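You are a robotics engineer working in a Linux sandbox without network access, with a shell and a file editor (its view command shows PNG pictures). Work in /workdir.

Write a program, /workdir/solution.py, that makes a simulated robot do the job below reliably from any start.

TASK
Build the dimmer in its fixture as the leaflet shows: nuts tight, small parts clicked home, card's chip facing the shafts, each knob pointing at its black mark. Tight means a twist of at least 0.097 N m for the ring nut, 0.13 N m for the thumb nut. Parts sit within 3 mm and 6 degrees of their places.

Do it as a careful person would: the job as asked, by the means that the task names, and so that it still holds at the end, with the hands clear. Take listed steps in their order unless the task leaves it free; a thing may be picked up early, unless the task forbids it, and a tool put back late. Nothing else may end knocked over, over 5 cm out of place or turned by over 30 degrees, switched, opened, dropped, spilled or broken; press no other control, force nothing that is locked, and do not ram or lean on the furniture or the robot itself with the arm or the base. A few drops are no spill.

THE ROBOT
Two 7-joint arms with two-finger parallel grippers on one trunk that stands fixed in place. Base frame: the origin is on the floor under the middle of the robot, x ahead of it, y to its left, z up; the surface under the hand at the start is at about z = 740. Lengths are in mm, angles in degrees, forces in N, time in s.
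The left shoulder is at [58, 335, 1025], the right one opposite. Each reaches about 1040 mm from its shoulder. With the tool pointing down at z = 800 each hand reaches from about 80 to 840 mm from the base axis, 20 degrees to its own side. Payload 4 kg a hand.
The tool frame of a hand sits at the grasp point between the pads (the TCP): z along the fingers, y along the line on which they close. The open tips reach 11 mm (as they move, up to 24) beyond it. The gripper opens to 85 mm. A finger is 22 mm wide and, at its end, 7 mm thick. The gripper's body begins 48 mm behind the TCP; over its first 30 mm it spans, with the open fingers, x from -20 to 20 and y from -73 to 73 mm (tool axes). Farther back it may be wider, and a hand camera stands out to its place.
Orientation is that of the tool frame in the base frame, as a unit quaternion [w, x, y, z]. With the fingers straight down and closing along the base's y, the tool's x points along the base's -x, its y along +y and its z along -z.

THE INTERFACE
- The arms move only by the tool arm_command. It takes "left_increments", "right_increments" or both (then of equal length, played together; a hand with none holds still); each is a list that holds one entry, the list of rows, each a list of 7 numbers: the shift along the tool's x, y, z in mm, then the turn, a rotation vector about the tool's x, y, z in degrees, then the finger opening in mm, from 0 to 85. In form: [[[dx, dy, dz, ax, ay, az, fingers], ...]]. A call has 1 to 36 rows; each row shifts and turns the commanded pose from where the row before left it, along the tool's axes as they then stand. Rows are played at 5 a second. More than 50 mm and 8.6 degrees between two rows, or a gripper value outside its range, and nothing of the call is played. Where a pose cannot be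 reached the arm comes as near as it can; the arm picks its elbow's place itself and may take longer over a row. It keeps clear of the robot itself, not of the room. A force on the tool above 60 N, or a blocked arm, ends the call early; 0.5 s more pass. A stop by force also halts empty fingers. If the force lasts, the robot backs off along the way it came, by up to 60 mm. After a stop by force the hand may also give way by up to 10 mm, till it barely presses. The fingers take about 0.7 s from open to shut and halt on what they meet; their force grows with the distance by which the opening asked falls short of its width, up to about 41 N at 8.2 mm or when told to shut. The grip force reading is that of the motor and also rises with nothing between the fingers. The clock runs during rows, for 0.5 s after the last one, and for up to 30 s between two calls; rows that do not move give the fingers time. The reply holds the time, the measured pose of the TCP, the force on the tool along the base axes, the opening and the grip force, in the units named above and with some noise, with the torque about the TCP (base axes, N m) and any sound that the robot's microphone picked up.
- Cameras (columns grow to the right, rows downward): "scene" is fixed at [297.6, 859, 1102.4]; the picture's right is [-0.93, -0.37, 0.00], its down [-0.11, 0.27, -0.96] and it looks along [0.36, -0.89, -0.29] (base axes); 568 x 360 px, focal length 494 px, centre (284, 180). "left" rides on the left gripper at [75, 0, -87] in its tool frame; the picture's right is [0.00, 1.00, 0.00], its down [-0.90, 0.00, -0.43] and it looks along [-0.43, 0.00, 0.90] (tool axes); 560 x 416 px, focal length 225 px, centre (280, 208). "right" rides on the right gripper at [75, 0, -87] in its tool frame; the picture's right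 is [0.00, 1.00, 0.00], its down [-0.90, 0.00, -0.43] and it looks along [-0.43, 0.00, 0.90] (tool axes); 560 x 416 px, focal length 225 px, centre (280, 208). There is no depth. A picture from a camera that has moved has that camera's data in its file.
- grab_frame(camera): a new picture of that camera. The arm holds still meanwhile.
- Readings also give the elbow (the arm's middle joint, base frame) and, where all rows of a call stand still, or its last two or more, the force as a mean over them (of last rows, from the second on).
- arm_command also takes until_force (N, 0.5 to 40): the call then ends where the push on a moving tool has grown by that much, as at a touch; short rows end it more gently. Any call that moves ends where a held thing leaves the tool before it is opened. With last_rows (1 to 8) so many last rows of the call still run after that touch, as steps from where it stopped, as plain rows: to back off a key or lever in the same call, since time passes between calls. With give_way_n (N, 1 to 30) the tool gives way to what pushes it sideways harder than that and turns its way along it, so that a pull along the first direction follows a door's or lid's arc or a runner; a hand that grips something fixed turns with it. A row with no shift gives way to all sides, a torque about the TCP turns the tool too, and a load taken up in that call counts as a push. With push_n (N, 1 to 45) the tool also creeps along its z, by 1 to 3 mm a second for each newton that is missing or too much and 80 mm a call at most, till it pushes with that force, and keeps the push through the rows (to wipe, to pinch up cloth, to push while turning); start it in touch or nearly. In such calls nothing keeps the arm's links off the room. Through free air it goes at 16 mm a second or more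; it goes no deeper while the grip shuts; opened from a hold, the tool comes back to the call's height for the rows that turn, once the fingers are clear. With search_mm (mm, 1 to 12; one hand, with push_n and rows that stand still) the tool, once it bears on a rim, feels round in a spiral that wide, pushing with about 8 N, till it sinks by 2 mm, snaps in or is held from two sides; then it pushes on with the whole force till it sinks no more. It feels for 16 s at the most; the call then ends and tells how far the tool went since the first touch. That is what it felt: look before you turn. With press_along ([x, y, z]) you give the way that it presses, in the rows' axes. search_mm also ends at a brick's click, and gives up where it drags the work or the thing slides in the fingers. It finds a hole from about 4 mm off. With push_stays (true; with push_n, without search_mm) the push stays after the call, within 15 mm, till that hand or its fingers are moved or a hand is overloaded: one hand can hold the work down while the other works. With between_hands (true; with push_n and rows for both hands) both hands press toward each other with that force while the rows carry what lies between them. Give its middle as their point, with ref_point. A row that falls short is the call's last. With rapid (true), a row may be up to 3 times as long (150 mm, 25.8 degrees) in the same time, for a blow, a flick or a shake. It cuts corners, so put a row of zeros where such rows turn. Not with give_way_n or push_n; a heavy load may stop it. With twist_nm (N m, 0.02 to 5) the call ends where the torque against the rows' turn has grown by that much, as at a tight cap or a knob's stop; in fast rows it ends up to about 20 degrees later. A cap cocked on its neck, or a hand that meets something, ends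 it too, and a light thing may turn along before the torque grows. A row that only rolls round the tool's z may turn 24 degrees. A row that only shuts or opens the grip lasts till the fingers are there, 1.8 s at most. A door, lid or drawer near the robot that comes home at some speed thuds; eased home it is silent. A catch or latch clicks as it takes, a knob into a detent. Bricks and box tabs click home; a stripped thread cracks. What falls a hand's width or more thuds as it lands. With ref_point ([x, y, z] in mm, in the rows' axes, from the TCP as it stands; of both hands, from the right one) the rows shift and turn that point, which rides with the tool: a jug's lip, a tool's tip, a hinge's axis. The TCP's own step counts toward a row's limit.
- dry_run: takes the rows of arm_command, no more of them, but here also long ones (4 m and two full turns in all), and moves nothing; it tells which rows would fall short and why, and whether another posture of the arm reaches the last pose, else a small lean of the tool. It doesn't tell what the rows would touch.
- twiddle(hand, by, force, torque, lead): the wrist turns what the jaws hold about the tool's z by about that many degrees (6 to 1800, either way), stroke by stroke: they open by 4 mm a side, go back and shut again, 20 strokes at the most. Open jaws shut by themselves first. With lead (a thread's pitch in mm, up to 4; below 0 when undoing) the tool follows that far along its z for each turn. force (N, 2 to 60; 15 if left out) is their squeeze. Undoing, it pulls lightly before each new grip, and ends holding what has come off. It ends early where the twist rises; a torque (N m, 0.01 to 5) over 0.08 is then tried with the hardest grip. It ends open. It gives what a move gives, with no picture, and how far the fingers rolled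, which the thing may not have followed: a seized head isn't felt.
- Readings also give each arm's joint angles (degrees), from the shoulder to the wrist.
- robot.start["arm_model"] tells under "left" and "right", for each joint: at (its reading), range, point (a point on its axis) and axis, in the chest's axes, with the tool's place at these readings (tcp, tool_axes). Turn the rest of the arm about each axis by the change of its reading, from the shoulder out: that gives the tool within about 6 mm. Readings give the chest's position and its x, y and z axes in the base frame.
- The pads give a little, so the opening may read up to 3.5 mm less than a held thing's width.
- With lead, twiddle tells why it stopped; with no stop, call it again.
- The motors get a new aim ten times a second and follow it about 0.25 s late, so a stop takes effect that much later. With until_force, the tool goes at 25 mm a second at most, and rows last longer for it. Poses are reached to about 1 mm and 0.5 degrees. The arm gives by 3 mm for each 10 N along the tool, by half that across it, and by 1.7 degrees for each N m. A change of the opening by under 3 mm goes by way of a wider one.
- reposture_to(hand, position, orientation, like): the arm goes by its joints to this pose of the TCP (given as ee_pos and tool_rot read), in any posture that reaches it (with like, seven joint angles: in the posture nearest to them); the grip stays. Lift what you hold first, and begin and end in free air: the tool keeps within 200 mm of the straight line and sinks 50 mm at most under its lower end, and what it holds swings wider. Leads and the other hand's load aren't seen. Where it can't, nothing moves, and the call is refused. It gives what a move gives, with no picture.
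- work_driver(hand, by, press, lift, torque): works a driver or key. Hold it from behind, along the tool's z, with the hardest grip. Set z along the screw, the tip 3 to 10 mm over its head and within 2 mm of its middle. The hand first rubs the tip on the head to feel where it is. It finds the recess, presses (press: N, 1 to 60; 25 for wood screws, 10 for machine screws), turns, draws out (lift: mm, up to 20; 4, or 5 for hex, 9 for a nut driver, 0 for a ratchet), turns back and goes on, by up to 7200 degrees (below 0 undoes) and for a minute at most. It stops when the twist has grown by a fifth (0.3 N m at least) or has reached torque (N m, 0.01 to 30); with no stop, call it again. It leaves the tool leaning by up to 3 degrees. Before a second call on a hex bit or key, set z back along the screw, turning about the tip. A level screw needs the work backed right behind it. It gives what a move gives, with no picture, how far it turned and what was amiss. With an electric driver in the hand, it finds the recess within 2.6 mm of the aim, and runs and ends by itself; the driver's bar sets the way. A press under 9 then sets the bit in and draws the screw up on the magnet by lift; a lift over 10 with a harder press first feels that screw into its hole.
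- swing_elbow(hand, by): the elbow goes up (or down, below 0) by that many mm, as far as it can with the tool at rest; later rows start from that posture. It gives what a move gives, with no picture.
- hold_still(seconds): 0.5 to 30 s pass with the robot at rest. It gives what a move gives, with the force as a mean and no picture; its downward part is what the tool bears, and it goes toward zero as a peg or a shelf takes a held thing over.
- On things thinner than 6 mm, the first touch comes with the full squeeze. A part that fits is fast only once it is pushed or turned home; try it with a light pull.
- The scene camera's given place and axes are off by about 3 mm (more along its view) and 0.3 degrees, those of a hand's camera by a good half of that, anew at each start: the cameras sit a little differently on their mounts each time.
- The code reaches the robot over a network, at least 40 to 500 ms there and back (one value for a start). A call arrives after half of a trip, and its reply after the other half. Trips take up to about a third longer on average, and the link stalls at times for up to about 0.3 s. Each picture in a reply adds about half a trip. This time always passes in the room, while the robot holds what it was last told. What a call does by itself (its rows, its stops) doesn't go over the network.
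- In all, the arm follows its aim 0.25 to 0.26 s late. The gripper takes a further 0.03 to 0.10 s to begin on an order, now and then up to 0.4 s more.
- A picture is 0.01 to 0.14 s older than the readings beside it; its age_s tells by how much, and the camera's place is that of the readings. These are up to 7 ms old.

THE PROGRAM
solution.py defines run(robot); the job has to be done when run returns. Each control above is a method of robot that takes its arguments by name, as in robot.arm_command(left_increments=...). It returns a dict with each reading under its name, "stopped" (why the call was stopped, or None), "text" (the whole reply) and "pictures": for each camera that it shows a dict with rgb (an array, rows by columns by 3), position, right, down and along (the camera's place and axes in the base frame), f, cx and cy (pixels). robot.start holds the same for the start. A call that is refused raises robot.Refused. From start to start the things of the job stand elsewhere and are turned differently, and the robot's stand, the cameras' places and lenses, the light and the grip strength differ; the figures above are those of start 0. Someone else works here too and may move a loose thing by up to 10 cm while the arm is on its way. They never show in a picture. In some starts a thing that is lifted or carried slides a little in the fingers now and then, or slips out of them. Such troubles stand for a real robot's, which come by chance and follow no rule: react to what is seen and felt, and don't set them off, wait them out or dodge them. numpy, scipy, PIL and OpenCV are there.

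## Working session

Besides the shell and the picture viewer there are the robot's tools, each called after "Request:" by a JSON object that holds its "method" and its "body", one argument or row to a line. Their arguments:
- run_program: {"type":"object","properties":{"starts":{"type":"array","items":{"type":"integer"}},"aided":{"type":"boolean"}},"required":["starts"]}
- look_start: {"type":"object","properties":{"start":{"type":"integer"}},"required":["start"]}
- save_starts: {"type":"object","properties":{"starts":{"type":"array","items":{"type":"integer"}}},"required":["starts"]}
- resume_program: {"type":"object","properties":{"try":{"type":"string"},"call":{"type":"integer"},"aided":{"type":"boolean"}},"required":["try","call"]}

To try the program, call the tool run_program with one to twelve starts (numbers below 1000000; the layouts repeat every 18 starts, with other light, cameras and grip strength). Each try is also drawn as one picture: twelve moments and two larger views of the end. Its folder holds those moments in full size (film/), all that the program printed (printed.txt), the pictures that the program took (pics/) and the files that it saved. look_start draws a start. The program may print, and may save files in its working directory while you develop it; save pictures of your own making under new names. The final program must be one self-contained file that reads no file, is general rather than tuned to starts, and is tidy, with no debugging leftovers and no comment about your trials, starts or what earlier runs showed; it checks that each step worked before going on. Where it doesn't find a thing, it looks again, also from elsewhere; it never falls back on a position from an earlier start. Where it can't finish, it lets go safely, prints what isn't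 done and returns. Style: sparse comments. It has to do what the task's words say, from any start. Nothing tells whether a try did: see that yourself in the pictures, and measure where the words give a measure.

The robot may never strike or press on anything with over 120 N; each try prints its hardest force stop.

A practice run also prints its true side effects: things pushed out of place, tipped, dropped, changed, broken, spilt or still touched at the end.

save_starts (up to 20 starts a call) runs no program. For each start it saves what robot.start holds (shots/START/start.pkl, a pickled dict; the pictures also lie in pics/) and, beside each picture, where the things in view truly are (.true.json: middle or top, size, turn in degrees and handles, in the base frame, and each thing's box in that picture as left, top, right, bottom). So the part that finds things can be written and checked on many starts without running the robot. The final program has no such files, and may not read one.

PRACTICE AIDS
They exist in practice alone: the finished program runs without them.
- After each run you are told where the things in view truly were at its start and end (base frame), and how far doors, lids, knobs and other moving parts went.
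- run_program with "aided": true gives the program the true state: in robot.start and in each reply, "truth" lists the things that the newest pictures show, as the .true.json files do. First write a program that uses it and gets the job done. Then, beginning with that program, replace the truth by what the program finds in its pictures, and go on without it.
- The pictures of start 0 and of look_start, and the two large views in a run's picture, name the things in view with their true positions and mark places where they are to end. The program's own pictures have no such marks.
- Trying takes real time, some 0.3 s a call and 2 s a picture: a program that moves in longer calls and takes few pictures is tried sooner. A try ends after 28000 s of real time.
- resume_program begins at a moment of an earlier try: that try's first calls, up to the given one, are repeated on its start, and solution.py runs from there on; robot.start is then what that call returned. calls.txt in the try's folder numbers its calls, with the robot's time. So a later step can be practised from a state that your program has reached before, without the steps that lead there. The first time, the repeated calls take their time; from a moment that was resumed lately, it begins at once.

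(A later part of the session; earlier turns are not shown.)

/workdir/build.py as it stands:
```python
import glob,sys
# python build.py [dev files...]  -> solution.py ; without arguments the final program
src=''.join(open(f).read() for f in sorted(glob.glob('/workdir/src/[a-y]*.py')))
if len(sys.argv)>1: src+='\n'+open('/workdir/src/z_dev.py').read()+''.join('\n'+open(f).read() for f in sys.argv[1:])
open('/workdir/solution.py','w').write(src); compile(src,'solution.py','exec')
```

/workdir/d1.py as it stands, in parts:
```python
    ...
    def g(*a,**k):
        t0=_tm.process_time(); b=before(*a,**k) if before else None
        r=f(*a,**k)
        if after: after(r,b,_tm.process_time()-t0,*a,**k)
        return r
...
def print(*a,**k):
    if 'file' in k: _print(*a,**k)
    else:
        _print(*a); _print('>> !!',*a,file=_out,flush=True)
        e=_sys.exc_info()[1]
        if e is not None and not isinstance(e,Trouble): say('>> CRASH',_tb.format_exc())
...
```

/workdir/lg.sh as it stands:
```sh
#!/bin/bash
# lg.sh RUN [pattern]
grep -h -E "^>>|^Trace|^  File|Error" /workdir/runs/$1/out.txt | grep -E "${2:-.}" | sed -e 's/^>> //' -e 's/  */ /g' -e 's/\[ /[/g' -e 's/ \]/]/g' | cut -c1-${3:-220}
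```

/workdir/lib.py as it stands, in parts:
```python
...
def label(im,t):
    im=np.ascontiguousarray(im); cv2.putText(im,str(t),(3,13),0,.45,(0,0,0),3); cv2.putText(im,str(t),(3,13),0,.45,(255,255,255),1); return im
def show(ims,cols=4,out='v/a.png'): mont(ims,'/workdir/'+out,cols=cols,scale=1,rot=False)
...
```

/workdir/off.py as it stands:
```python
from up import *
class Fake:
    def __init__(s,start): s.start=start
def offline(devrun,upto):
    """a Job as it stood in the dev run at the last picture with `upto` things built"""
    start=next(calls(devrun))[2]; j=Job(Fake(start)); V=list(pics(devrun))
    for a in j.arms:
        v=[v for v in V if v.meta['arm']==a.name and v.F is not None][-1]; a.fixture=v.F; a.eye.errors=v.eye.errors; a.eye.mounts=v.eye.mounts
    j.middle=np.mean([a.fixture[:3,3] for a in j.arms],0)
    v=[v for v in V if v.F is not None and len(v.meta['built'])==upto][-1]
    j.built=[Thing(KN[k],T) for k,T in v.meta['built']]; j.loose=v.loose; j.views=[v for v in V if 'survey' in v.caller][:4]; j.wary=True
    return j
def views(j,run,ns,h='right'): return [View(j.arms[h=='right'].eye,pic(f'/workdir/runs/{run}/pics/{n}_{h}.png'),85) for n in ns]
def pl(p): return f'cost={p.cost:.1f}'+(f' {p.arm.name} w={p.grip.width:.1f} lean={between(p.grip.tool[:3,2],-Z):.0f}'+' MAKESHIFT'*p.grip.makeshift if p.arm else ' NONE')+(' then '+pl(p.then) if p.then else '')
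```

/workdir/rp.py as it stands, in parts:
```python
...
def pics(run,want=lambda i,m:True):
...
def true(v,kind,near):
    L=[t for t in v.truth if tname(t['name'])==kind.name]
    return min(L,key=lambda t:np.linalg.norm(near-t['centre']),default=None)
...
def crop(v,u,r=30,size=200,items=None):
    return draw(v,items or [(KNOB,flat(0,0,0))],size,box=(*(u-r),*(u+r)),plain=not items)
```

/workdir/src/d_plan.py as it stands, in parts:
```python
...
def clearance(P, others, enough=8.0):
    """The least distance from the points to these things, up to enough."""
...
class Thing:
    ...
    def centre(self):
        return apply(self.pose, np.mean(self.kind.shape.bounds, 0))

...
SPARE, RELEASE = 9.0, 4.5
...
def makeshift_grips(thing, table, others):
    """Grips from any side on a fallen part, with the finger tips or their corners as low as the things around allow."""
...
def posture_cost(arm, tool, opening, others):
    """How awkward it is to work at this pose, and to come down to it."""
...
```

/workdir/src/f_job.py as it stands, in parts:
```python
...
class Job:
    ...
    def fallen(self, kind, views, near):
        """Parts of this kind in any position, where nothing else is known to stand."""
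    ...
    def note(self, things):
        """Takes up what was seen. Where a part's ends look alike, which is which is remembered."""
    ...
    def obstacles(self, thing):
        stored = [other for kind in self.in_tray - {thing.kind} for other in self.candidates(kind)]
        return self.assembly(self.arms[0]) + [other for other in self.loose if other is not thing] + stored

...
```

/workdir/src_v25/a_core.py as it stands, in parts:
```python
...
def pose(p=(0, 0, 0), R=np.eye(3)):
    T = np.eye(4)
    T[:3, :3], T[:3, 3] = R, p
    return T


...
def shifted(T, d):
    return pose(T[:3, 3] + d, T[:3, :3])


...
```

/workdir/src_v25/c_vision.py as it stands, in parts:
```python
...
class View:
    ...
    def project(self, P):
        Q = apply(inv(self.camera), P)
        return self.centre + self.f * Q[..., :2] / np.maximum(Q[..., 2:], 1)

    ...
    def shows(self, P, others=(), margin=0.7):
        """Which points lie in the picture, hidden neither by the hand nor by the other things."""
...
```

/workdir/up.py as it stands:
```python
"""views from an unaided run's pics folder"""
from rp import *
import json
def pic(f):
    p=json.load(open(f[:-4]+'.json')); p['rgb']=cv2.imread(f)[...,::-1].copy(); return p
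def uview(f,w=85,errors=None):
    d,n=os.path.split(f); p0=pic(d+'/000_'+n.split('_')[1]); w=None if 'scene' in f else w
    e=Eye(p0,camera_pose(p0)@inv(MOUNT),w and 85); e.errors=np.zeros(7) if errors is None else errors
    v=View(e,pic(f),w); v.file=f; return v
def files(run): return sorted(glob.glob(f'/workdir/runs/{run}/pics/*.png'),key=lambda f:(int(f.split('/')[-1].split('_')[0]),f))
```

Request:
{"method": "run_program", "body": {
  "starts": [1002,1003,1004,1005,1006,1007,1008,1009,1010,1011,1012,1013],
  "aided": true
}}

```text
start 1002: the program ran to its end; ended at 555 s after 196 calls; force stops 0; side effects: none; picture: runs/040_start1002/film.png
truly, at the start (base frame, mm): dimmer board middle [742.0, 259.0, 764.0], turned -90.0 degrees; dimmer cover middle [725.0, -58.0, 755.0], turned -105.0 degrees; blue relay middle [466.0, -266.0, 749.0], turned -36.0 degrees; red driver card middle [614.0, -185.0, 753.0], turned -90.0 degrees; ceramic fuse middle [614.0, -275.0, 755.0], turned -90.0 degrees; ring nut middle [594.0, 382.0, 744.0], turned -144.0 degrees; red knob middle [656.0, 254.0, 749.0], turned 162.0 degrees; red lamp lens middle [519.0, -282.0, 749.0], turned 134.0 degrees; ring nut middle [597.0, 274.0, 744.0], turned -61.0 degrees; yellow knob middle [731.0, 398.0, 749.0], turned 144.0 degrees; yellow lamp lens middle [673.0, -232.0, 749.0], turned -4.0 degrees; ring nut middle [568.0, 325.0, 744.0], turned -76.0 degrees; green knob middle [751.0, 117.0, 749.0], turned -156.0 degrees; green lamp lens middle [516.0, 121.0, 749.0], turned 127.0 degrees; ring nut middle [445.0, 123.0, 744.0], turned 101.0 degrees; blue knob middle [641.0, 338.0, 749.0], turned -132.0 degrees
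truly, at the end (base frame, mm): dimmer board middle [590.0, 40.0, 784.0], turned -90.0 degrees; dimmer cover middle [725.0, -58.0, 755.0], turned -105.0 degrees; blue relay middle [466.0, -266.0, 749.0], turned -36.0 degrees; red driver card middle [602.0, 40.0, 771.0], turned -90.0 degrees; red knob middle [656.0, 254.0, 749.0], turned 162.0 degrees; red lamp lens middle [519.0, -282.0, 749.0], turned 134.0 degrees; ring nut middle [597.0, 274.0, 744.0], turned -61.0 degrees; yellow knob middle [731.0, 398.0, 749.0], turned 144.0 degrees; ring nut middle [568.0, 325.0, 744.0], turned -76.0 degrees; green knob middle [751.0, 117.0, 749.0], turned -156.0 degrees; green lamp lens middle [516.0, 121.0, 749.0], turned 127.0 degrees; ring nut middle [445.0, 123.0, 744.0], turned 101.0 degrees; blue knob middle [641.0, 338.0, 749.0], turned -132.0 degrees; thumb nut middle [428.0, 228.0, 746.0], turned 160.0 degrees; thumb nut middle [460.0, 269.0, 746.0], turned -143.0 degrees; lead box middle [515.0, -475.0, 760.0], turned -2.0 degrees

start 1003: the program ran to its end; ended at 866 s after 247 calls; force stops 0; side effects: none; picture: runs/040_start1003/film.png
truly, at the start (base frame, mm): dimmer board middle [825.0, 303.0, 764.0], turned 75.0 degrees; dimmer cover middle [647.0, 79.0, 755.0], turned 99.0 degrees; blue relay middle [454.0, -256.0, 749.0], turned 120.0 degrees; red driver card middle [564.0, -185.0, 753.0], turned -90.0 degrees; ceramic fuse middle [565.0, -275.0, 755.0], turned -90.0 degrees; ring nut middle [616.0, 349.0, 744.0], turned -126.0 degrees; red knob middle [639.0, 276.0, 749.0], turned -175.0 degrees; red lamp lens middle [515.0, -252.0, 753.0], turned 116.0 degrees; ring nut middle [563.0, 286.0, 744.0], turned 127.0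 degrees; yellow knob middle [679.0, 330.0, 749.0], turned 166.0 degrees; yellow lamp lens middle [419.0, -350.0, 749.0], turned -61.0 degrees; ring nut middle [462.0, 203.0, 744.0], turned 70.0 degrees; green knob middle [621.0, 224.0, 749.0], turned 91.0 degrees; green lamp lens middle [449.0, -78.0, 749.0], turned -12.0 degrees; ring nut middle [404.0, 72.0, 744.0], turned 65.0 degrees; blue knob middle [435.0, 311.0, 749.0], turned 10.0 degrees
truly, at the end (base frame, mm): dimmer board middle [540.0, 40.0, 784.0], turned -90.0 degrees; dimmer cover middle [647.0, 79.0, 755.0], turned 99.0 degrees; blue relay middle [454.0, -256.0, 749.0], turned 120.0 degrees; ring nut middle [616.0, 349.0, 744.0], turned -126.0 degrees; red knob middle [639.0, 276.0, 749.0], turned -175.0 degrees; red lamp lens middle [515.0, -252.0, 753.0], turned 116.0 degrees; ring nut middle [563.0, 286.0, 744.0], turned 127.0 degrees; yellow knob middle [679.0, 330.0, 749.0], turned 166.0 degrees; yellow lamp lens middle [419.0, -350.0, 749.0], turned -61.0 degrees; ring nut middle [462.0, 203.0, 744.0], turned 70.0 degrees; green knob middle [621.0, 224.0, 749.0], turned 91.0 degrees; green lamp lens middle [449.0, -78.0, 749.0], turned -12.0 degrees; ring nut middle [404.0, 72.0, 744.0], turned 65.0 degrees; blue knob middle [435.0, 311.0, 749.0], turned 10.0 degrees; thumb nut middle [424.0, 393.0, 746.0], turned -180.0 degrees; thumb nut middle [413.0, 177.0, 746.0], turned -121.0 degrees

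start 1004: the program ran to its end; ended at 684 s after 207 calls; force stops 0; side effects: none; picture: runs/040_start1004/film.png
truly, at the start (base frame, mm): dimmer board middle [824.0, 348.0, 764.0], turned 170.0 degrees; dimmer cover middle [744.0, 88.0, 755.0], turned 103.0 degrees; blue relay middle [569.0, -181.0, 749.0], turned 141.0 degrees; red driver card middle [664.0, -185.0, 753.0], turned -90.0 degrees; ceramic fuse middle [664.0, -275.0, 755.0], turned -90.0 degrees; ring nut middle [576.0, 304.0, 744.0], turned -173.0 degrees; red knob middle [772.0, 258.0, 749.0], turned -95.0 degrees; red lamp lens middle [489.0, 4.0, 749.0], turned 147.0 degrees; ring nut middle [538.0, 333.0, 744.0], turned -100.0 degrees; yellow knob middle [736.0, 427.0, 749.0], turned 73.0 degrees; yellow lamp lens middle [775.0, -97.0, 749.0], turned -116.0 degrees; ring nut middle [543.0, 187.0, 744.0], turned -44.0 degrees; green knob middle [670.0, 277.0, 749.0], turned 25.0 degrees; green lamp lens middle [625.0, -303.0, 753.0], turned 119.0 degrees; ring nut middle [608.0, 228.0, 744.0], turned -105.0 degrees; blue knob middle [679.0, 327.0, 749.0], turned -89.0 degrees
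truly, at the end (base frame, mm): dimmer board middle [640.0, 41.0, 784.0], turned -90.0 degrees; dimmer cover middle [744.0, 88.0, 755.0], turned 103.0 degrees; blue relay middle [569.0, -181.0, 749.0], turned 141.0 degrees; red driver card middle [652.0, 41.0, 771.0], turned -90.0 degrees; ceramic fuse middle [653.0, 1.0, 768.0], turned 90.0 degrees; ring nut middle [576.0, 304.0, 744.0], turned -173.0 degrees; red knob middle [772.0, 258.0, 749.0], turned -95.0 degrees; red lamp lens middle [489.0, 4.0, 749.0], turned 147.0 degrees; ring nut middle [538.0, 333.0, 744.0], turned -100.0 degrees; yellow knob middle [736.0, 427.0, 749.0], turned 73.0 degrees; yellow lamp lens middle [775.0, -97.0, 749.0], turned -116.0 degrees; ring nut middle [543.0, 187.0, 744.0], turned -44.0 degrees; green knob middle [670.0, 277.0, 749.0], turned 25.0 degrees; green lamp lens middle [625.0, -303.0, 753.0], turned 119.0 degrees; ring nut middle [608.0, 228.0, 744.0], turned -105.0 degrees; blue knob middle [679.0, 327.0, 749.0], turned -89.0 degrees

start 1005: the program ran to its end; ended at 639 s after 235 calls; force stops 0; side effects: none; picture: runs/040_start1005/film.png
truly, at the start (base frame, mm): dimmer board middle [750.0, 64.0, 764.0], turned 67.0 degrees; dimmer cover middle [726.0, -211.0, 755.0], turned 113.0 degrees; blue relay middle [445.0, -128.0, 749.0], turned -39.0 degrees; red driver card middle [614.0, -335.0, 753.0], turned -90.0 degrees; ceramic fuse middle [614.0, -425.0, 755.0], turned -90.0 degrees; ring nut middle [589.0, 249.0, 744.0], turned -53.0 degrees; red knob middle [588.0, 115.0, 749.0], turned -88.0 degrees; red lamp lens middle [433.0, -193.0, 749.0], turned -100.0 degrees; ring nut middle [658.0, 194.0, 744.0], turned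 -43.0 degrees; yellow knob middle [544.0, 178.0, 749.0], turned 141.0 degrees; yellow lamp lens middle [468.0, -90.0, 749.0], turned 151.0 degrees; ring nut middle [511.0, 87.0, 744.0], turned 43.0 degrees; green knob middle [588.0, 60.0, 749.0], turned -35.0 degrees; green lamp lens middle [432.0, -431.0, 749.0], turned 105.0 degrees; ring nut middle [420.0, 89.0, 744.0], turned 114.0 degrees; blue knob middle [596.0, 180.0, 749.0], turned -127.0 degrees
truly, at the end (base frame, mm): dimmer board middle [591.0, -111.0, 784.0], turned -90.0 degrees; dimmer cover middle [726.0, -211.0, 755.0], turned 113.0 degrees; blue relay middle [445.0, -128.0, 749.0], turned -39.0 degrees; red driver card middle [603.0, -111.0, 771.0], turned -90.0 degrees; red knob middle [588.0, 115.0, 749.0], turned -88.0 degrees; ring nut middle [658.0, 194.0, 744.0], turned -43.0 degrees; yellow knob middle [544.0, 178.0, 749.0], turned 141.0 degrees; yellow lamp lens middle [468.0, -90.0, 749.0], turned 151.0 degrees; ring nut middle [511.0, 87.0, 744.0], turned 43.0 degrees; green knob middle [588.0, 60.0, 749.0], turned -35.0 degrees; green lamp lens middle [432.0, -431.0, 749.0], turned 105.0 degrees; ring nut middle [420.0, 89.0, 744.0], turned 114.0 degrees; blue knob middle [596.0, 180.0, 749.0], turned -127.0 degrees; blue lamp lens middle [476.0, -257.0, 749.0], turned -101.0 degrees; thumb nut middle [442.0, 193.0, 746.0], turned -10.0 degrees; thumb nut middle [464.0, 22.0, 746.0], turned -161.0 degrees

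start 1006: the program ran to its end; ended at 580 s after 199 calls; force stops 0; side effects: none; picture: runs/040_start1006/film.png
truly, at the start (base frame, mm): dimmer board middle [721.0, 233.0, 764.0], turned -104.0 degrees; dimmer cover middle [727.0, -64.0, 755.0], turned -92.0 degrees; blue relay middle [722.0, -247.0, 749.0], turned 88.0 degrees; red driver card middle [614.0, -285.0, 753.0], turned -90.0 degrees; ceramic fuse middle [615.0, -375.0, 755.0], turned -90.0 degrees; ring nut middle [457.0, 308.0, 744.0], turned 177.0 degrees; red knob middle [631.0, 145.0, 749.0], turned 165.0 degrees; red lamp lens middle [456.0, -276.0, 749.0], turned -93.0 degrees; ring nut middle [602.0, 275.0, 744.0], turned 48.0 degrees; yellow knob middle [559.0, 265.0, 749.0], turned -1.0 degrees; yellow lamp lens middle [764.0, -232.0, 749.0], turned -16.0 degrees; ring nut middle [430.0, 122.0, 744.0], turned 71.0 degrees; green knob middle [585.0, 149.0, 749.0], turned 12.0 degrees; green lamp lens middle [538.0, -469.0, 749.0], turned 16.0 degrees; ring nut middle [499.0, 42.0, 744.0], turned 0.0 degrees; blue knob middle [583.0, 196.0, 749.0], turned -95.0 degrees
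truly, at the end (base frame, mm): dimmer board middle [591.0, -60.0, 784.0], turned -90.0 degrees; dimmer cover middle [727.0, -64.0, 755.0], turned -92.0 degrees; blue relay middle [722.0, -247.0, 749.0], turned 88.0 degrees; red driver card middle [603.0, -60.0, 771.0], turned -90.0 degrees; ceramic fuse middle [603.0, -100.0, 768.0], turned 90.0 degrees; ring nut middle [457.0, 308.0, 744.0], turned 177.0 degrees; red knob middle [631.0, 145.0, 749.0], turned 165.0 degrees; red lamp lens middle [456.0, -276.0, 749.0], turned -93.0 degrees; ring nut middle [602.0, 275.0, 744.0], turned 48.0 degrees; yellow knob middle [559.0, 265.0, 749.0], turned -1.0 degrees; ring nut middle [430.0, 122.0, 744.0], turned 71.0 degrees; green knob middle [585.0, 149.0, 749.0], turned 12.0 degrees; green lamp lens middle [538.0, -469.0, 749.0], turned 16.0 degrees; ring nut middle [499.0, 42.0, 744.0], turned 0.0 degrees; blue knob middle [583.0, 196.0, 749.0], turned -95.0 degrees; blue lamp lens middle [500.0, -235.0, 749.0], turned 87.0 degrees

start 1007: the program ran to its end; ended at 749 s after 239 calls; force stops 0; side effects: none; picture: runs/040_start1007/film.png
truly, at the start (base frame, mm): dimmer board middle [519.0, 44.0, 764.0], turned -80.0 degrees; dimmer cover middle [732.0, 90.0, 755.0], turned 87.0 degrees; blue relay middle [498.0, -79.0, 749.0], turned 27.0 degrees; red driver card middle [664.0, -185.0, 753.0], turned -90.0 degrees; ceramic fuse middle [664.0, -275.0, 755.0], turned -90.0 degrees; ring nut middle [583.0, 401.0, 744.0], turned 74.0 degrees; red knob middle [686.0, 304.0, 749.0], turned -63.0 degrees; red lamp lens middle [820.0, -159.0, 749.0], turned 24.0 degrees; ring nut middle [595.0, 315.0, 744.0], turned 136.0 degrees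; yellow knob middle [758.0, 390.0, 749.0], turned -76.0 degrees; yellow lamp lens middle [817.0, -275.0, 749.0], turned 29.0 degrees; ring nut middle [512.0, 258.0, 744.0], turned -117.0 degrees; green knob middle [712.0, 241.0, 749.0], turned 130.0 degrees; green lamp lens middle [829.0, 11.0, 749.0], turned 115.0 degrees; ring nut middle [536.0, 166.0, 744.0], turned -105.0 degrees; blue knob middle [562.0, 363.0, 749.0], turned 18.0 degrees
truly, at the end (base frame, mm): dimmer board middle [640.0, 40.0, 784.0], turned -90.0 degrees; dimmer cover middle [732.0, 90.0, 755.0], turned 87.0 degrees; blue relay middle [498.0, -79.0, 749.0], turned 27.0 degrees; red driver card middle [652.0, 40.0, 771.0], turned -90.0 degrees; ring nut middle [583.0, 401.0, 744.0], turned 74.0 degrees; red knob middle [686.0, 304.0, 749.0], turned -63.0 degrees; ring nut middle [595.0, 315.0, 744.0], turned 136.0 degrees; yellow knob middle [758.0, 390.0, 749.0], turned -76.0 degrees; ring nut middle [512.0, 258.0, 744.0], turned -117.0 degrees; green knob middle [712.0, 241.0, 749.0], turned 130.0 degrees; green lamp lens middle [829.0, 11.0, 749.0], turned 115.0 degrees; ring nut middle [536.0, 166.0, 744.0], turned -105.0 degrees; blue knob middle [562.0, 363.0, 749.0], turned 18.0 degrees; thumb nut middle [495.0, 223.0, 746.0], turned -85.0 degrees; thumb nut middle [541.0, 308.0, 746.0], turned 38.0 degrees; lead box middle [565.0, -475.0, 760.0], turned -2.0 degrees

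start 1008: the program ran to its end; ended at 545 s after 198 calls; force stops 0; side effects: none; picture: runs/040_start1008/film.png
truly, at the start (base frame, mm): dimmer board middle [781.0, 231.0, 764.0], turned 49.0 degrees; dimmer cover middle [766.0, -4.0, 755.0], turned 91.0 degrees; blue relay middle [829.0, -111.0, 749.0], turned 87.0 degrees; red driver card middle [664.0, -235.0, 753.0], turned -90.0 degrees; ceramic fuse middle [664.0, -325.0, 755.0], turned -90.0 degrees; ring nut middle [669.0, 379.0, 744.0], turned -116.0 degrees; red knob middle [565.0, 186.0, 749.0], turned -22.0 degrees; red lamp lens middle [605.0, -415.0, 749.0], turned -179.0 degrees; ring nut middle [525.0, 273.0, 744.0], turned -61.0 degrees; yellow knob middle [848.0, 357.0, 749.0], turned 140.0 degrees; yellow lamp lens middle [535.0, 22.0, 749.0], turned -60.0 degrees; ring nut middle [510.0, 131.0, 744.0], turned -62.0 degrees; green knob middle [666.0, 192.0, 749.0], turned 24.0 degrees; green lamp lens middle [631.0, 128.0, 755.0], turned 157.0 degrees; ring nut middle [509.0, 62.0, 744.0], turned -36.0 degrees; blue knob middle [610.0, 200.0, 749.0], turned 20.0 degrees
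truly, at the end (base frame, mm): dimmer board middle [640.0, -10.0, 784.0], turned -90.0 degrees; dimmer cover middle [766.0, -4.0, 755.0], turned 91.0 degrees; blue relay middle [829.0, -111.0, 749.0], turned 87.0 degrees; red driver card middle [652.0, -10.0, 771.0], turned -90.0 degrees; ring nut middle [669.0, 379.0, 744.0], turned -116.0 degrees; red knob middle [565.0, 186.0, 749.0], turned -22.0 degrees; red lamp lens middle [605.0, -415.0, 749.0], turned -179.0 degrees; ring nut middle [525.0, 273.0, 744.0], turned -61.0 degrees; yellow knob middle [848.0, 357.0, 749.0], turned 140.0 degrees; ring nut middle [510.0, 131.0, 744.0], turned -62.0 degrees; green knob middle [666.0, 192.0, 749.0], turned 24.0 degrees; green lamp lens middle [631.0, 128.0, 755.0], turned 157.0 degrees; blue knob middle [610.0, 200.0, 749.0], turned 20.0 degrees; blue lamp lens middle [487.0, -304.0, 749.0], turned 173.0 degrees; thumb nut middle [589.0, 311.0, 746.0], turned 163.0 degrees; thumb nut middle [503.0, 230.0, 746.0], turned -114.0 degrees

start 1009: the program ran to its end; ended at 753 s after 228 calls; force stops 0; side effects: none; picture: runs/040_start1009/film.png
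truly, at the start (base frame, mm): dimmer board middle [786.0, 139.0, 764.0], turned 6.0 degrees; dimmer cover middle [784.0, -100.0, 755.0], turned 54.0 degrees; blue relay middle [801.0, -315.0, 749.0], turned -5.0 degrees; red driver card middle [664.0, -235.0, 753.0], turned -90.0 degrees; ring nut middle [634.0, 344.0, 744.0], turned 133.0 degrees; red knob middle [747.0, 209.0, 749.0], turned -99.0 degrees; red lamp lens middle [531.0, -22.0, 749.0], turned 157.0 degrees; ring nut middle [486.0, 202.0, 744.0], turned -97.0 degrees; yellow knob middle [604.0, 303.0, 749.0], turned -22.0 degrees; yellow lamp lens middle [519.0, 40.0, 749.0], turned -8.0 degrees; ring nut middle [627.0, 239.0, 744.0], turned -142.0 degrees; green knob middle [676.0, 218.0, 749.0], turned 32.0 degrees; green lamp lens middle [488.0, 59.0, 749.0], turned 145.0 degrees; ring nut middle [597.0, 194.0, 744.0], turned -171.0 degrees; blue knob middle [671.0, 290.0, 749.0], turned -105.0 degrees; blue lamp lens middle [512.0, -218.0, 749.0], turned 86.0 degrees
truly, at the end (base frame, mm): dimmer board middle [641.0, -10.0, 784.0], turned -90.0 degrees; dimmer cover middle [784.0, -100.0, 755.0], turned 54.0 degrees; blue relay middle [801.0, -315.0, 749.0], turned -5.0 degrees; ring nut middle [634.0, 344.0, 744.0], turned 133.0 degrees; red knob middle [747.0, 209.0, 749.0], turned -99.0 degrees; red lamp lens middle [531.0, -22.0, 749.0], turned 157.0 degrees; ring nut middle [486.0, 202.0, 744.0], turned -97.0 degrees; yellow knob middle [604.0, 303.0, 749.0], turned -22.0 degrees; yellow lamp lens middle [519.0, 40.0, 749.0], turned -8.0 degrees; ring nut middle [627.0, 239.0, 744.0], turned -142.0 degrees; green knob middle [676.0, 218.0, 749.0], turned 32.0 degrees; green lamp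 lens middle [488.0, 59.0, 749.0], turned 145.0 degrees; ring nut middle [597.0, 194.0, 744.0], turned -171.0 degrees; blue knob middle [671.0, 290.0, 749.0], turned -105.0 degrees; blue lamp lens middle [512.0, -218.0, 749.0], turned 86.0 degrees; thumb nut middle [513.0, 160.0, 746.0], turned 130.0 degrees

start 1010: the program ran to its end; ended at 596 s after 200 calls; force stops 0; side effects: none; picture: runs/040_start1010/film.png
truly, at the start (base frame, mm): dimmer board middle [721.0, 240.0, 764.0], turned -69.0 degrees; dimmer cover middle [770.0, -68.0, 755.0], turned -72.0 degrees; blue relay middle [469.0, 78.0, 749.0], turned 60.0 degrees; red driver card middle [664.0, -285.0, 753.0], turned -90.0 degrees; ring nut middle [556.0, 279.0, 744.0], turned -37.0 degrees; red knob middle [521.0, 168.0, 749.0], turned 63.0 degrees; red lamp lens middle [879.0, -299.0, 749.0], turned 102.0 degrees; ring nut middle [584.0, 119.0, 744.0], turned -164.0 degrees; yellow knob middle [614.0, 311.0, 749.0], turned 148.0 degrees; yellow lamp lens middle [775.0, -314.0, 749.0], turned -156.0 degrees; ring nut middle [550.0, 113.0, 744.0], turned -87.0 degrees; green knob middle [726.0, 87.0, 749.0], turned 167.0 degrees; green lamp lens middle [520.0, -142.0, 749.0], turned -105.0 degrees; ring nut middle [507.0, 103.0, 744.0], turned -82.0 degrees; blue knob middle [575.0, 199.0, 749.0], turned -164.0 degrees; blue lamp lens middle [718.0, -251.0, 749.0], turned -1.0 degrees
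truly, at the end (base frame, mm): dimmer board middle [640.0, -60.0, 784.0], turned -90.0 degrees; dimmer cover middle [770.0, -68.0, 755.0], turned -72.0 degrees; blue relay middle [469.0, 78.0, 749.0], turned 60.0 degrees; red driver card middle [652.0, -60.0, 771.0], turned -90.0 degrees; ring nut middle [556.0, 279.0, 744.0], turned -37.0 degrees; red knob middle [521.0, 168.0, 749.0], turned 63.0 degrees; ring nut middle [584.0, 119.0, 744.0], turned -164.0 degrees; yellow knob middle [614.0, 311.0, 749.0], turned 148.0 degrees; ring nut middle [550.0, 113.0, 744.0], turned -87.0 degrees; green knob middle [726.0, 87.0, 749.0], turned 167.0 degrees; ring nut middle [507.0, 103.0, 744.0], turned -82.0 degrees; blue knob middle [575.0, 199.0, 749.0], turned -164.0 degrees; thumb nut middle [507.0, 277.0, 746.0], turned 127.0 degrees; thumb nut middle [527.0, 49.0, 746.0], turned 85.0 degrees; lead box middle [565.0, -575.0, 760.0], turned -2.0 degrees; blue lid middle [655.0, 485.0, 757.0], turned -90.0 degrees

start 1011: the program ran to its end; ended at 1865 s after 574 calls; force stops 0; side effects: none; picture: runs/040_start1011/film.png
truly, at the start (base frame, mm): dimmer board middle [879.0, 247.0, 764.0], turned -35.0 degrees; dimmer cover middle [898.0, -93.0, 755.0], turned -73.0 degrees; blue relay middle [647.0, -53.0, 749.0], turned 161.0 degrees; red driver card middle [764.0, -235.0, 753.0], turned -90.0 degrees; ceramic fuse middle [764.0, -325.0, 755.0], turned -90.0 degrees; ring nut middle [726.0, 282.0, 744.0], turned 6.0 degrees; red knob middle [671.0, 180.0, 749.0], turned 99.0 degrees; red lamp lens middle [598.0, -399.0, 749.0], turned 0.0 degrees; ring nut middle [710.0, 344.0, 744.0], turned -112.0 degrees; yellow knob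 middle [784.0, 346.0, 749.0], turned -24.0 degrees; yellow lamp lens middle [578.0, -343.0, 749.0], turned -117.0 degrees; ring nut middle [682.0, 231.0, 744.0], turned -88.0 degrees; green knob middle [666.0, 4.0, 749.0], turned 134.0 degrees; green lamp lens middle [634.0, 76.0, 749.0], turned 168.0 degrees; ring nut middle [584.0, 109.0, 744.0], turned -89.0 degrees; blue knob middle [643.0, 268.0, 749.0], turned -96.0 degrees
truly, at the end (base frame, mm): dimmer board middle [610.0, -234.0, 758.0], turned 179.0 degrees; dimmer cover middle [898.0, -93.0, 755.0], turned -73.0 degrees; blue relay middle [599.0, -75.0, 747.0], turned 91.0 degrees; red driver card middle [619.0, 31.0, 749.0], turned 91.0 degrees; ceramic fuse middle [752.0, -52.0, 757.0], turned 91.0 degrees; ring nut middle [726.0, 282.0, 744.0], turned 6.0 degrees; red knob middle [671.0, 180.0, 749.0], turned 99.0 degrees; red lamp lens middle [598.0, -399.0, 749.0], turned 0.0 degrees; ring nut middle [710.0, 344.0, 744.0], turned -112.0 degrees; yellow knob middle [784.0, 346.0, 749.0], turned -24.0 degrees; yellow lamp lens middle [578.0, -343.0, 749.0], turned -117.0 degrees; ring nut middle [682.0, 231.0, 744.0], turned -88.0 degrees; green knob middle [666.0, 4.0, 749.0], turned 134.0 degrees; green lamp lens middle [634.0, 76.0, 749.0], turned 168.0 degrees; ring nut middle [584.0, 109.0, 744.0], turned -89.0 degrees; blue knob middle [643.0, 268.0, 749.0], turned -96.0 degrees

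start 1012: the program ran to its end; ended at 566 s after 200 calls; force stops 0; side effects: none; picture: runs/040_start1012/film.png
truly, at the start (base frame, mm): dimmer board middle [850.0, 329.0, 764.0], turned -124.0 degrees; dimmer cover middle [803.0, -160.0, 755.0], turned -80.0 degrees; blue relay middle [583.0, -134.0, 749.0], turned 86.0 degrees; red driver card middle [714.0, -235.0, 753.0], turned -90.0 degrees; ring nut middle [562.0, 273.0, 744.0], turned 34.0 degrees; red knob middle [812.0, 160.0, 749.0], turned -128.0 degrees; red lamp lens middle [621.0, -189.0, 749.0], turned -50.0 degrees; ring nut middle [557.0, 222.0, 744.0], turned 101.0 degrees; yellow knob middle [690.0, 339.0, 749.0], turned -156.0 degrees; yellow lamp lens middle [605.0, 25.0, 749.0], turned 74.0 degrees; ring nut middle [529.0, 114.0, 744.0], turned 22.0 degrees; green knob middle [736.0, 185.0, 749.0], turned 19.0 degrees; green lamp lens middle [582.0, -50.0, 749.0], turned -16.0 degrees; ring nut middle [689.0, 222.0, 744.0], turned -75.0 degrees; blue knob middle [714.0, 265.0, 749.0], turned -108.0 degrees; blue lamp lens middle [560.0, -210.0, 749.0], turned -13.0 degrees
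truly, at the end (base frame, mm): dimmer board middle [690.0, -9.0, 784.0], turned -90.0 degrees; dimmer cover middle [803.0, -160.0, 755.0], turned -80.0 degrees; blue relay middle [583.0, -134.0, 749.0], turned 86.0 degrees; red driver card middle [702.0, -9.0, 771.0], turned -90.0 degrees; ring nut middle [562.0, 273.0, 744.0], turned 34.0 degrees; red knob middle [812.0, 160.0, 749.0], turned -128.0 degrees; red lamp lens middle [621.0, -189.0, 749.0], turned -50.0 degrees; ring nut middle [557.0, 222.0, 744.0], turned 101.0 degrees; yellow knob middle [690.0, 339.0, 749.0], turned -156.0 degrees; yellow lamp lens middle [605.0, 25.0, 749.0], turned 74.0 degrees; ring nut middle [529.0, 114.0, 744.0], turned 22.0 degrees; green knob middle [736.0, 185.0, 749.0], turned 19.0 degrees; green lamp lens middle [582.0, -50.0, 749.0], turned -16.0 degrees; ring nut middle [689.0, 222.0, 744.0], turned -75.0 degrees; blue knob middle [714.0, 265.0, 749.0], turned -108.0 degrees; blue lamp lens middle [560.0, -210.0, 749.0], turned -13.0 degrees

start 1013: the program ran to its end; ended at 612 s after 204 calls; force stops 0; side effects: none; picture: runs/040_start1013/film.png
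truly, at the start (base frame, mm): dimmer board middle [832.0, 239.0, 764.0], turned 86.0 degrees; dimmer cover middle [825.0, 18.0, 755.0], turned -122.0 degrees; blue relay middle [560.0, -76.0, 749.0], turned 85.0 degrees; red driver card middle [714.0, -235.0, 753.0], turned -90.0 degrees; ceramic fuse middle [714.0, -325.0, 755.0], turned -90.0 degrees; ring nut middle [569.0, 338.0, 744.0], turned -82.0 degrees; red knob middle [724.0, 232.0, 749.0], turned -160.0 degrees; red lamp lens middle [610.0, -47.0, 749.0], turned 84.0 degrees; ring nut middle [635.0, 335.0, 744.0], turned 156.0 degrees; yellow knob middle [687.0, 335.0, 749.0], turned -168.0 degrees; yellow lamp lens middle [874.0, -147.0, 749.0], turned -44.0 degrees; ring nut middle [521.0, 109.0, 744.0], turned -157.0 degrees; green knob middle [587.0, 94.0, 749.0], turned 135.0 degrees; green lamp lens middle [626.0, 74.0, 749.0], turned -8.0 degrees; ring nut middle [588.0, 41.0, 744.0], turned 46.0 degrees; blue knob middle [627.0, 182.0, 749.0], turned -86.0 degrees
truly, at the end (base frame, mm): dimmer board middle [690.0, -10.0, 784.0], turned -90.0 degrees; dimmer cover middle [825.0, 18.0, 755.0], turned -122.0 degrees; blue relay middle [560.0, -76.0, 749.0], turned 85.0 degrees; red driver card middle [702.0, -10.0, 771.0], turned -90.0 degrees; ring nut middle [569.0, 338.0, 744.0], turned -82.0 degrees; red knob middle [724.0, 232.0, 749.0], turned -160.0 degrees; yellow knob middle [687.0, 335.0, 749.0], turned -168.0 degrees; ring nut middle [521.0, 109.0, 744.0], turned -157.0 degrees; green knob middle [587.0, 94.0, 749.0], turned 135.0 degrees; ring nut middle [588.0, 41.0, 744.0], turned 46.0 degrees; blue knob middle [627.0, 182.0, 749.0], turned -86.0 degrees; thumb nut middle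 [560.0, 258.0, 746.0], turned -57.0 degrees; lead box middle [615.0, -525.0, 760.0], turned -2.0 degrees; blue lid middle [705.0, 535.0, 757.0], turned -90.0 degrees; potentiometer box middle [605.0, -620.0, 765.0], turned 3.0 degrees; nut box middle [765.0, -530.0, 756.0], turned 4.0 degrees
```

```bash
cd /workdir && python build.py; for r in runs/040*; do echo; echo $r; ./lg.sh $(basename $r) '!!|CRASH|shows|press_home' 110 | sed -e 's/!! [a-z]*: //' -e 's/slipped in.*/slip/' -e 's/ yaw.*//' | tr '\n' ';'; done
```

```text
runs/040_start1002
!! card the card slip;shows True TRUE d=[-0.4 0.5 -1.];!! fuse the fuse slip;press_home fuse True;shows True TRUE d=[-0.3 2.1 -2.];
runs/040_start1003
!! card the card slip;!! card the fingers closed to 1.4 mm on the card;!! card the fingers closed to 1.3 mm on the card;!! card the fingers closed to 1.5 mm on the card;!! card the fingers closed to 1.3 mm on the card;!! SKIPPED card [([560.0, -125.0, 749.0], 180)];!! fuse the fuse slip;press_home fuse True;shows True TRUE d=[-0.9 0.3 -1.4];
runs/040_start1004
!! card the card slip;!! card the card slip;shows True TRUE d=[-0.1 -0.2 -0.8];!! fuse the fuse slip;press_home fuse True;shows True TRUE d=[0.9 0.4 -1.7];
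runs/040_start1005
!! board the board slip;!! card the card slip;shows True TRUE d=[0.1 -0. -0.8];!! fuse the fuse slip;press_home fuse True;shows True TRUE d=[1.1 0.6 -1.8];
runs/040_start1006
!! card the card slip;shows True TRUE d=[-0.4 1.6 -0.3];!! fuse the fuse slip;press_home fuse True;shows True TRUE d=[1. 1.2 -1.3];
runs/040_start1007
!! card the card slip;!! card the card slip;shows True TRUE d=[0. 0.7 -0.9];!! fuse the fuse slip;press_home fuse True;shows True TRUE d=[1. -0.7 -1.9];
runs/040_start1008
!! card the card slip;shows True TRUE d=[0. 0.7 -1.1];!! fuse the fuse slip;press_home fuse True;shows True TRUE d=[-0.1 1.3 -2.1];
runs/040_start1009
!! card the card slip;CRASH Traceback (most recent call last):;!! card the fingers did not get round the card;!! card the fingers did not get round the card;CRASH Traceback (most recent call last):;!! SKIPPED card [([671.0, -168.0, 745.0], 101)];!! fuse the fuse slip;press_home fuse True;shows True TRUE d=[0. -0.8 -1.7];
runs/040_start1010
!! card the card slip;shows True TRUE d=[-0.2 0.1 -0.7];!! fuse the fuse slip;press_home fuse True;shows True TRUE d=[0.9 -0.3 -1.7];
runs/040_start1011
!! card the card slip;!! card the fingers closed to 1.4 mm on the card;!! card the card did not go into its place;!! card the fingers closed to 1.5 mm on the card;!! card the fingers closed to 1.6 mm on the card;!! SKIPPED card [([618.0, 31.0, 749.0], 180)];!! fuse the fuse slip;!! fuse no fuse was found;!! fuse the fuse could not be picked up;!! fuse the fuse slip;press_home fuse False;shows True TRUE d=[-1.2 -1.4 -12.7];!! fuse the fuse did not click home;!! SKIPPED fuse [([752.0, -52.0, 757.0], 61)];
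runs/040_start1012
!! card the card slip;shows True TRUE d=[1.6 0.7 -0.8];!! fuse the fuse slip;press_home fuse True;shows True TRUE d=[0.8 1.2 -1.7];
runs/040_start1013
!! card the card slip;shows True TRUE d=[-0.1 -0.4 -0.5];!! fuse the fuse slip;press_home fuse True;shows True TRUE d=[-0.1 0.2 -1.5];
```

```bash
cd /workdir
grep -n "_mode.get('slip'\|min(58" src/z_dev.py d1.py | cut -c1-80; ./lg.sh 040_start1003 . 170 | sed -n '/SLIP card/,/SKIPPED/p' | grep -v survey | head -14; echo; grep -A12 CRASH runs/040_start1009/out.txt | grep -v '^ *[~^]' | tail -6| cut -c1-150; ./lg.sh 040_start1009 . 170 | sed -n '/SLIP card/,/SKIPPED/p' | grep -v "survey\|File" | head -16; echo;  ./lg.sh 040_start1011 . 150 | sed -n '/SLIP fuse/,/SKIPPED/p' | grep -v survey | head -14
```

```text
d1.py:69:    how=_mode.get('slip',{}).pop(s.name,None)
d1.py:77:        k=int(np.argmax(lift>min(58,lift.max()-3)))
SLIP card ramp ramp [20. -160. 105.] 0.0
!! card the card slipped in the fingers or out of them
==== card t= 167.9 call 54 16:37:13 cpu=18
AT SEAT card False TRUE d=[11. -225.3 -18.5] yaw=0 tilt=0
fallen card 22s ["('card', 564, -126, 74) TRUE d=[-0.3 1.2 -0.4] yaw=180 tilt=180", "('card', 830, 36, 43) TRUE d=[-266.5 -162.1 -0.4] yaw=-131 tilt=180", "('card', 526, 
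plan ('card', 564, -126, 74) cost=2.5 right w=3.6 lean=0
fallen card 13s ["('card', 564, -126, 77) TRUE d=[-0.3 1.1 -0.4] yaw=-179 tilt=180"]
hover right card 13.2s [-0.01 0.02 -0. -0.76] s=0.77 fall=0 TRUE d=[-0.3 1.1 -0.4] yaw=-179 tilt=180
!! card the fingers closed to 1.4 mm on the card
==== card t= 283.2 call 82 16:41:08 cpu=56
fallen card 23s ["('card', 563, -126, 75) TRUE d=[-0.2 1.1 -0.4] yaw=180 tilt=180", "('card', 817, 25, 49, 'askew') TRUE d=[-258.5 -155.4 -7.6] yaw=-134 tilt=180", "('car
plan ('card', 563, -126, 75) cost=2.5 right w=3.6 lean=0
fallen card 13s ["('card', 563, -126, 75) TRUE d=[-0.4 1.4 -0.4] yaw=180 tilt=180", "('card', 519, -255, 38, 'fall1', 'askew') TRUE d=[47.6 123.6 -7.4] yaw=-162 tilt=180"
hover right card 13.4s [0.14 -0.29 0. -0.03] s=0.76 fall=0 TRUE d=[-0.4 1.4 -0.4] yaw=180 tilt=180

  File "solution.py", line 2011, in do
    self.place(step, self.fetch(step.kind, self.seats(step)))
  File "solution.py", line 2152, in g
    r=f(*a,**k)
  File "solution.py", line 1719, in fetch
    thing, plan = cover, self.plan_stop(cover, self.seats(STEPS[4]))
SLIP card ramp ramp [19. -161. 104.] 0.0
!! card the card slipped in the fingers or out of them
==== card t= 138.3 call 54 16:37:02 cpu=18
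AT SEAT card False TRUE d=[11. -225.4 -18.8] yaw=-0 tilt=0
fallen card 28s ["('card', 664, -161, 83, 'fall1') TRUE d=[-0.1 0.4 3.2] yaw=104 tilt=101", "('card', 536, -26, 35, 'askew') TRUE d=[138.1 -142.4 -8.2] yaw=-84 tilt=101"]
STOP plan 5s cost=60.0 NONE None
plan ('card', 664, -161, 83, 'fall1') cost=57.8 right w=24.0 lean=90 then cost=6.3 left w=3.6 lean=0
fallen card 23s ["('card', 665, -162, 87, 'fall1', 'askew') TRUE d=[-0.5 1.2 0.1] yaw=-143 tilt=101"]
hover right card 23.0s [-5.06 -0.28 0.86 9.47] s=0.88 fall=1 TRUE d=[-0.5 1.2 0.1] yaw=-143 tilt=101
STOP plan 6s cost=60.0 NONE None
CRASH Traceback (most recent call last):
IndexError: list index out of range
==== card t= 250.6 call 77 16:42:35 cpu=82
fallen card 29s ["('card', 664, -161, 83, 'fall1') TRUE d=[-0.1 0.5 3.2] yaw=148 tilt=101", "('card', 537, -26, 35, 'askew') TRUE d=[138. -142.4 -7.9] yaw=-85 tilt=101"]
STOP plan 5s cost=60.0 NONE None
plan ('card', 664, -161, 83, 'fall1') cost=57.8 right w=24.0 lean=90 then cost=6.3 left w=3.6 lean=0

SLIP fuse ramp ramp [12. -105. 105.] 0.0
!! fuse the fuse slipped in the fingers or out of them
==== fuse t= 846.9 call 257 16:49:24 cpu=138
AT SEAT fuse False TRUE d=[10.8 -274.4 -14.7] yaw=0 tilt=9
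fallen fuse 9s ["('fuse', 791, -15, 45, 'askew')", "('fuse', 703, -357, 42)", "('fuse', 781, -239, 37)", "('fuse', 705, -305, 36)", "('fuse', 781, -31
fallen fuse 10s ["('fuse', 791, -15, 44, 'askew') TRUE d=[-35.5 -127. -22.2] yaw=-73 tilt=90", "('fuse', 781, -239, 37) TRUE d=[-25.3 96.4 16.] yaw=-8
fallen fuse 11s ["('fuse', 791, -15, 44, 'askew') TRUE d=[-35.5 -127. -22.2] yaw=-73 tilt=90", "('fuse', 1031, 163, 37, 'askew') TRUE d=[-275.2 -306.4
!! fuse no fuse was found
==== fuse t= 933.3 call 281 16:50:30 cpu=174
plan ('fuse', 763, -325, 100) cost=11.6 right w=32.0 lean=5
fallen fuse 8s ["('fuse', 781, -241, 49)", "('fuse', 702, -204, 46)", "('fuse', 768, -337, 37, 'askew')", "('fuse', 781, -326, 35)"]
hover right fuse 8.6s None
fallen fuse 9s ["('fuse', 791, -14, 52, 'askew')", "('fuse', 708, -354, 36)", "('fuse', 714, -335, 30, 'askew')"]
STOP plan 2s cost=8.7 right w=4.6 lean=49 MAKESHIFT [619.97 -110.62 750.07 18.66 1.02 -0.17]
```

```bash
cd /workdir && ./lg.sh 040_start1011 'grasp|put_down|SLIP|!!' 110 | sed -n '/SLIP fuse/,/SKIPPED/p' | head -8; cat > t95.py <<'E'
from rp import *
ims=[]
for run,kind,pick in (('040_start1003',card_kind,(0,1,2)),('040_start1009',card_kind,(0,1,2)),('040_start1011',card_kind,(0,1)),('040_start1011',fuse_kind,(0,1,2,3))):
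    V=[]
    for v in pics(run,lambda i,m:('look_closely' in m['caller'] and 'look_round' in m['caller']) if kind is card_kind else i>80):
        t=true(v,kind,np.zeros(3))
        if t and (kind is card_kind or t['tilt']==90) and v.shows(np.array([t['centre']]))[0]: V.append((v,t))
        if len(V)>4: break
    for k in pick:
        v,t=V[k]; ims.append(label(crop(v,v.project(np.array([t['centre']]))[0],36,250),f"{run[-4:]} {v.i} {t['centre']}"))
show(ims,6)
E
python t95.py
```

```text
SLIP fuse ramp ramp [12. -105. 105.] 0.0
!! fuse the fuse slipped in the fingers or out of them
!! fuse no fuse was found
grasp right fuse [792.67 -15.19 784.37] w=7.7 g=42.8 yaw=73 stretch=720
put_down right fuse [619.97 -110.62 748.58 -12.86 -1.11 -0.12]
grasp right fuse [628.82 -112.28 778.28] w=8.0 g=42.3 yaw=270 stretch=615
put_down right fuse [619.97 -110.62 745.52 -1.67 -0.71 -0.01]
grasp right fuse [629.53 -109.35 778.29] w=8.6 g=42.3 yaw=270 stretch=617
```

View /workdir/v/a.png

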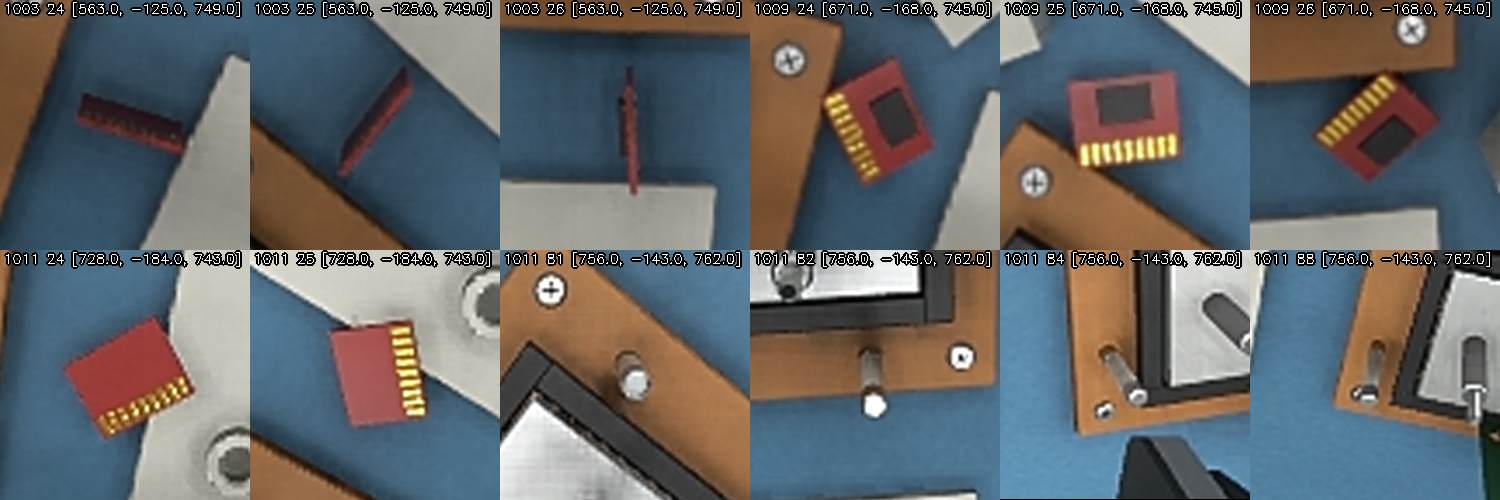

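```bash
cd /workdir
./lg.sh 040_start1011 'hover|plan|grasp|put_down|SLIP|!!' 105 | sed -n '/SLIP card/,/did not go/p' | head -24; echo; cat runs/0[234]*/out.txt | grep ">> grasp [a-z]* card" | sed -e 's/.* w=//' -e 's/ .*//' | awk '$1<6' | sort -n | uniq -c | tr '\n' ';' | tr -s ' '; cat > t96.py <<'E'
from off import *
j=offline('040_start1009',2); j.in_tray={fuse_kind}; V=list(pics('040_start1009',lambda i,m:i in(24,25,26))); j.loose=V[0].loose
F=j.fallen(card_kind,V,lambda p:np.linalg.norm(p[:2]-(671,-168))<40); j.note(F); t=F[0]; pickle.dump(t.pose,open('c1009.pkl','wb'))
here=j.obstacles(t); G=makeshift_grips(t,j.middle[2],here); print(len(G),[(o.kind.name,o.at) for o in here if clearance(t.centre[None],[o],40)<40])
R=sorted((g.cost+posture_cost(j.arms[1],shifted(t.pose@g.tool,Z*4),g.width+SPARE,here),g.cost,g.width) for g in G); print(np.array(R[:3]))
E
python t96.py
```

```text
SLIP card ramp ramp [21. -165. 108.] 0.1
!! card the card slipped in the fingers or out of them
STOP plan 1s cost=10.8 right w=19.1 lean=93 MAKESHIFT [610.53 29.48 746.98 127.31 6.19 121.59]
plan ('card', 720, -191, 116, 'fall2', 'askew') cost=10.8 right w=19.1 lean=93 MAKESHIFT
hover right card 16.5s [-0.17 0.04 -0.01 0.59] s=1.18 fall=2 TRUE d=[0.6 1.1 0.5] yaw=116 tilt=95
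STOP plan 1s cost=11.2 right w=19.1 lean=92 MAKESHIFT [610.52 29.47 746.83 127.29 5.54 122.22]
plan ('card', 720, -191, 117, 'fall2', 'askew') cost=11.2 right w=19.1 lean=92 MAKESHIFT
grasp right card [720.16 -191.18 743.92] w=3.9 g=38.3 yaw=310 stretch=682
put_down right card [610.52 29.47 746.83 127.29 5.54 122.22]
plan ('card', 610, 29, 100, 'fall2') cost=15.0 left w=24.0 lean=90 then cost=15.0 right w=3.6 lean=20
hover left card 9.3s [-2.8 -2.48 10.85 -0.2] s=0.72 fall=0 TRUE d=[-2.3 0.3 -0.3] yaw=0 tilt=180
plan ('card', 621, 31, 71) cost=14.5 left w=3.6 lean=25
hover left card 7.7s [0.03 0.07 -0. 0.83] s=0.65 fall=0 TRUE d=[-2.2 0.4 -0.3] yaw=-1 tilt=180
!! card the fingers closed to 1.4 mm on the card
plan ('card', 621, 30, 72) cost=11.8 right w=3.6 lean=20
hover right card 12.0s [-0.2 0.57 -0. 0.36] s=0.81 fall=0 TRUE d=[0.3 1. -0.3] yaw=180 tilt=180
grasp right card [621.7 31.05 739.83] w=1.7 g=36.0 yaw=271 stretch=618
!! card the card did not go into its place

 1 1.7; 6 3.3; 11 3.4; 22 3.5; 25 3.6; 22 3.7; 17 3.8; 5 3.9; 2 4.0; 4 4.1; 2 4.2;0 [('fixture', array([640.48,  -9.49, 740.27])), ('tray', array([ 640.46, -280.8 ,  739.97])), ('cover', array([ 784.44, -100.12,  739.97]))]
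[]
```

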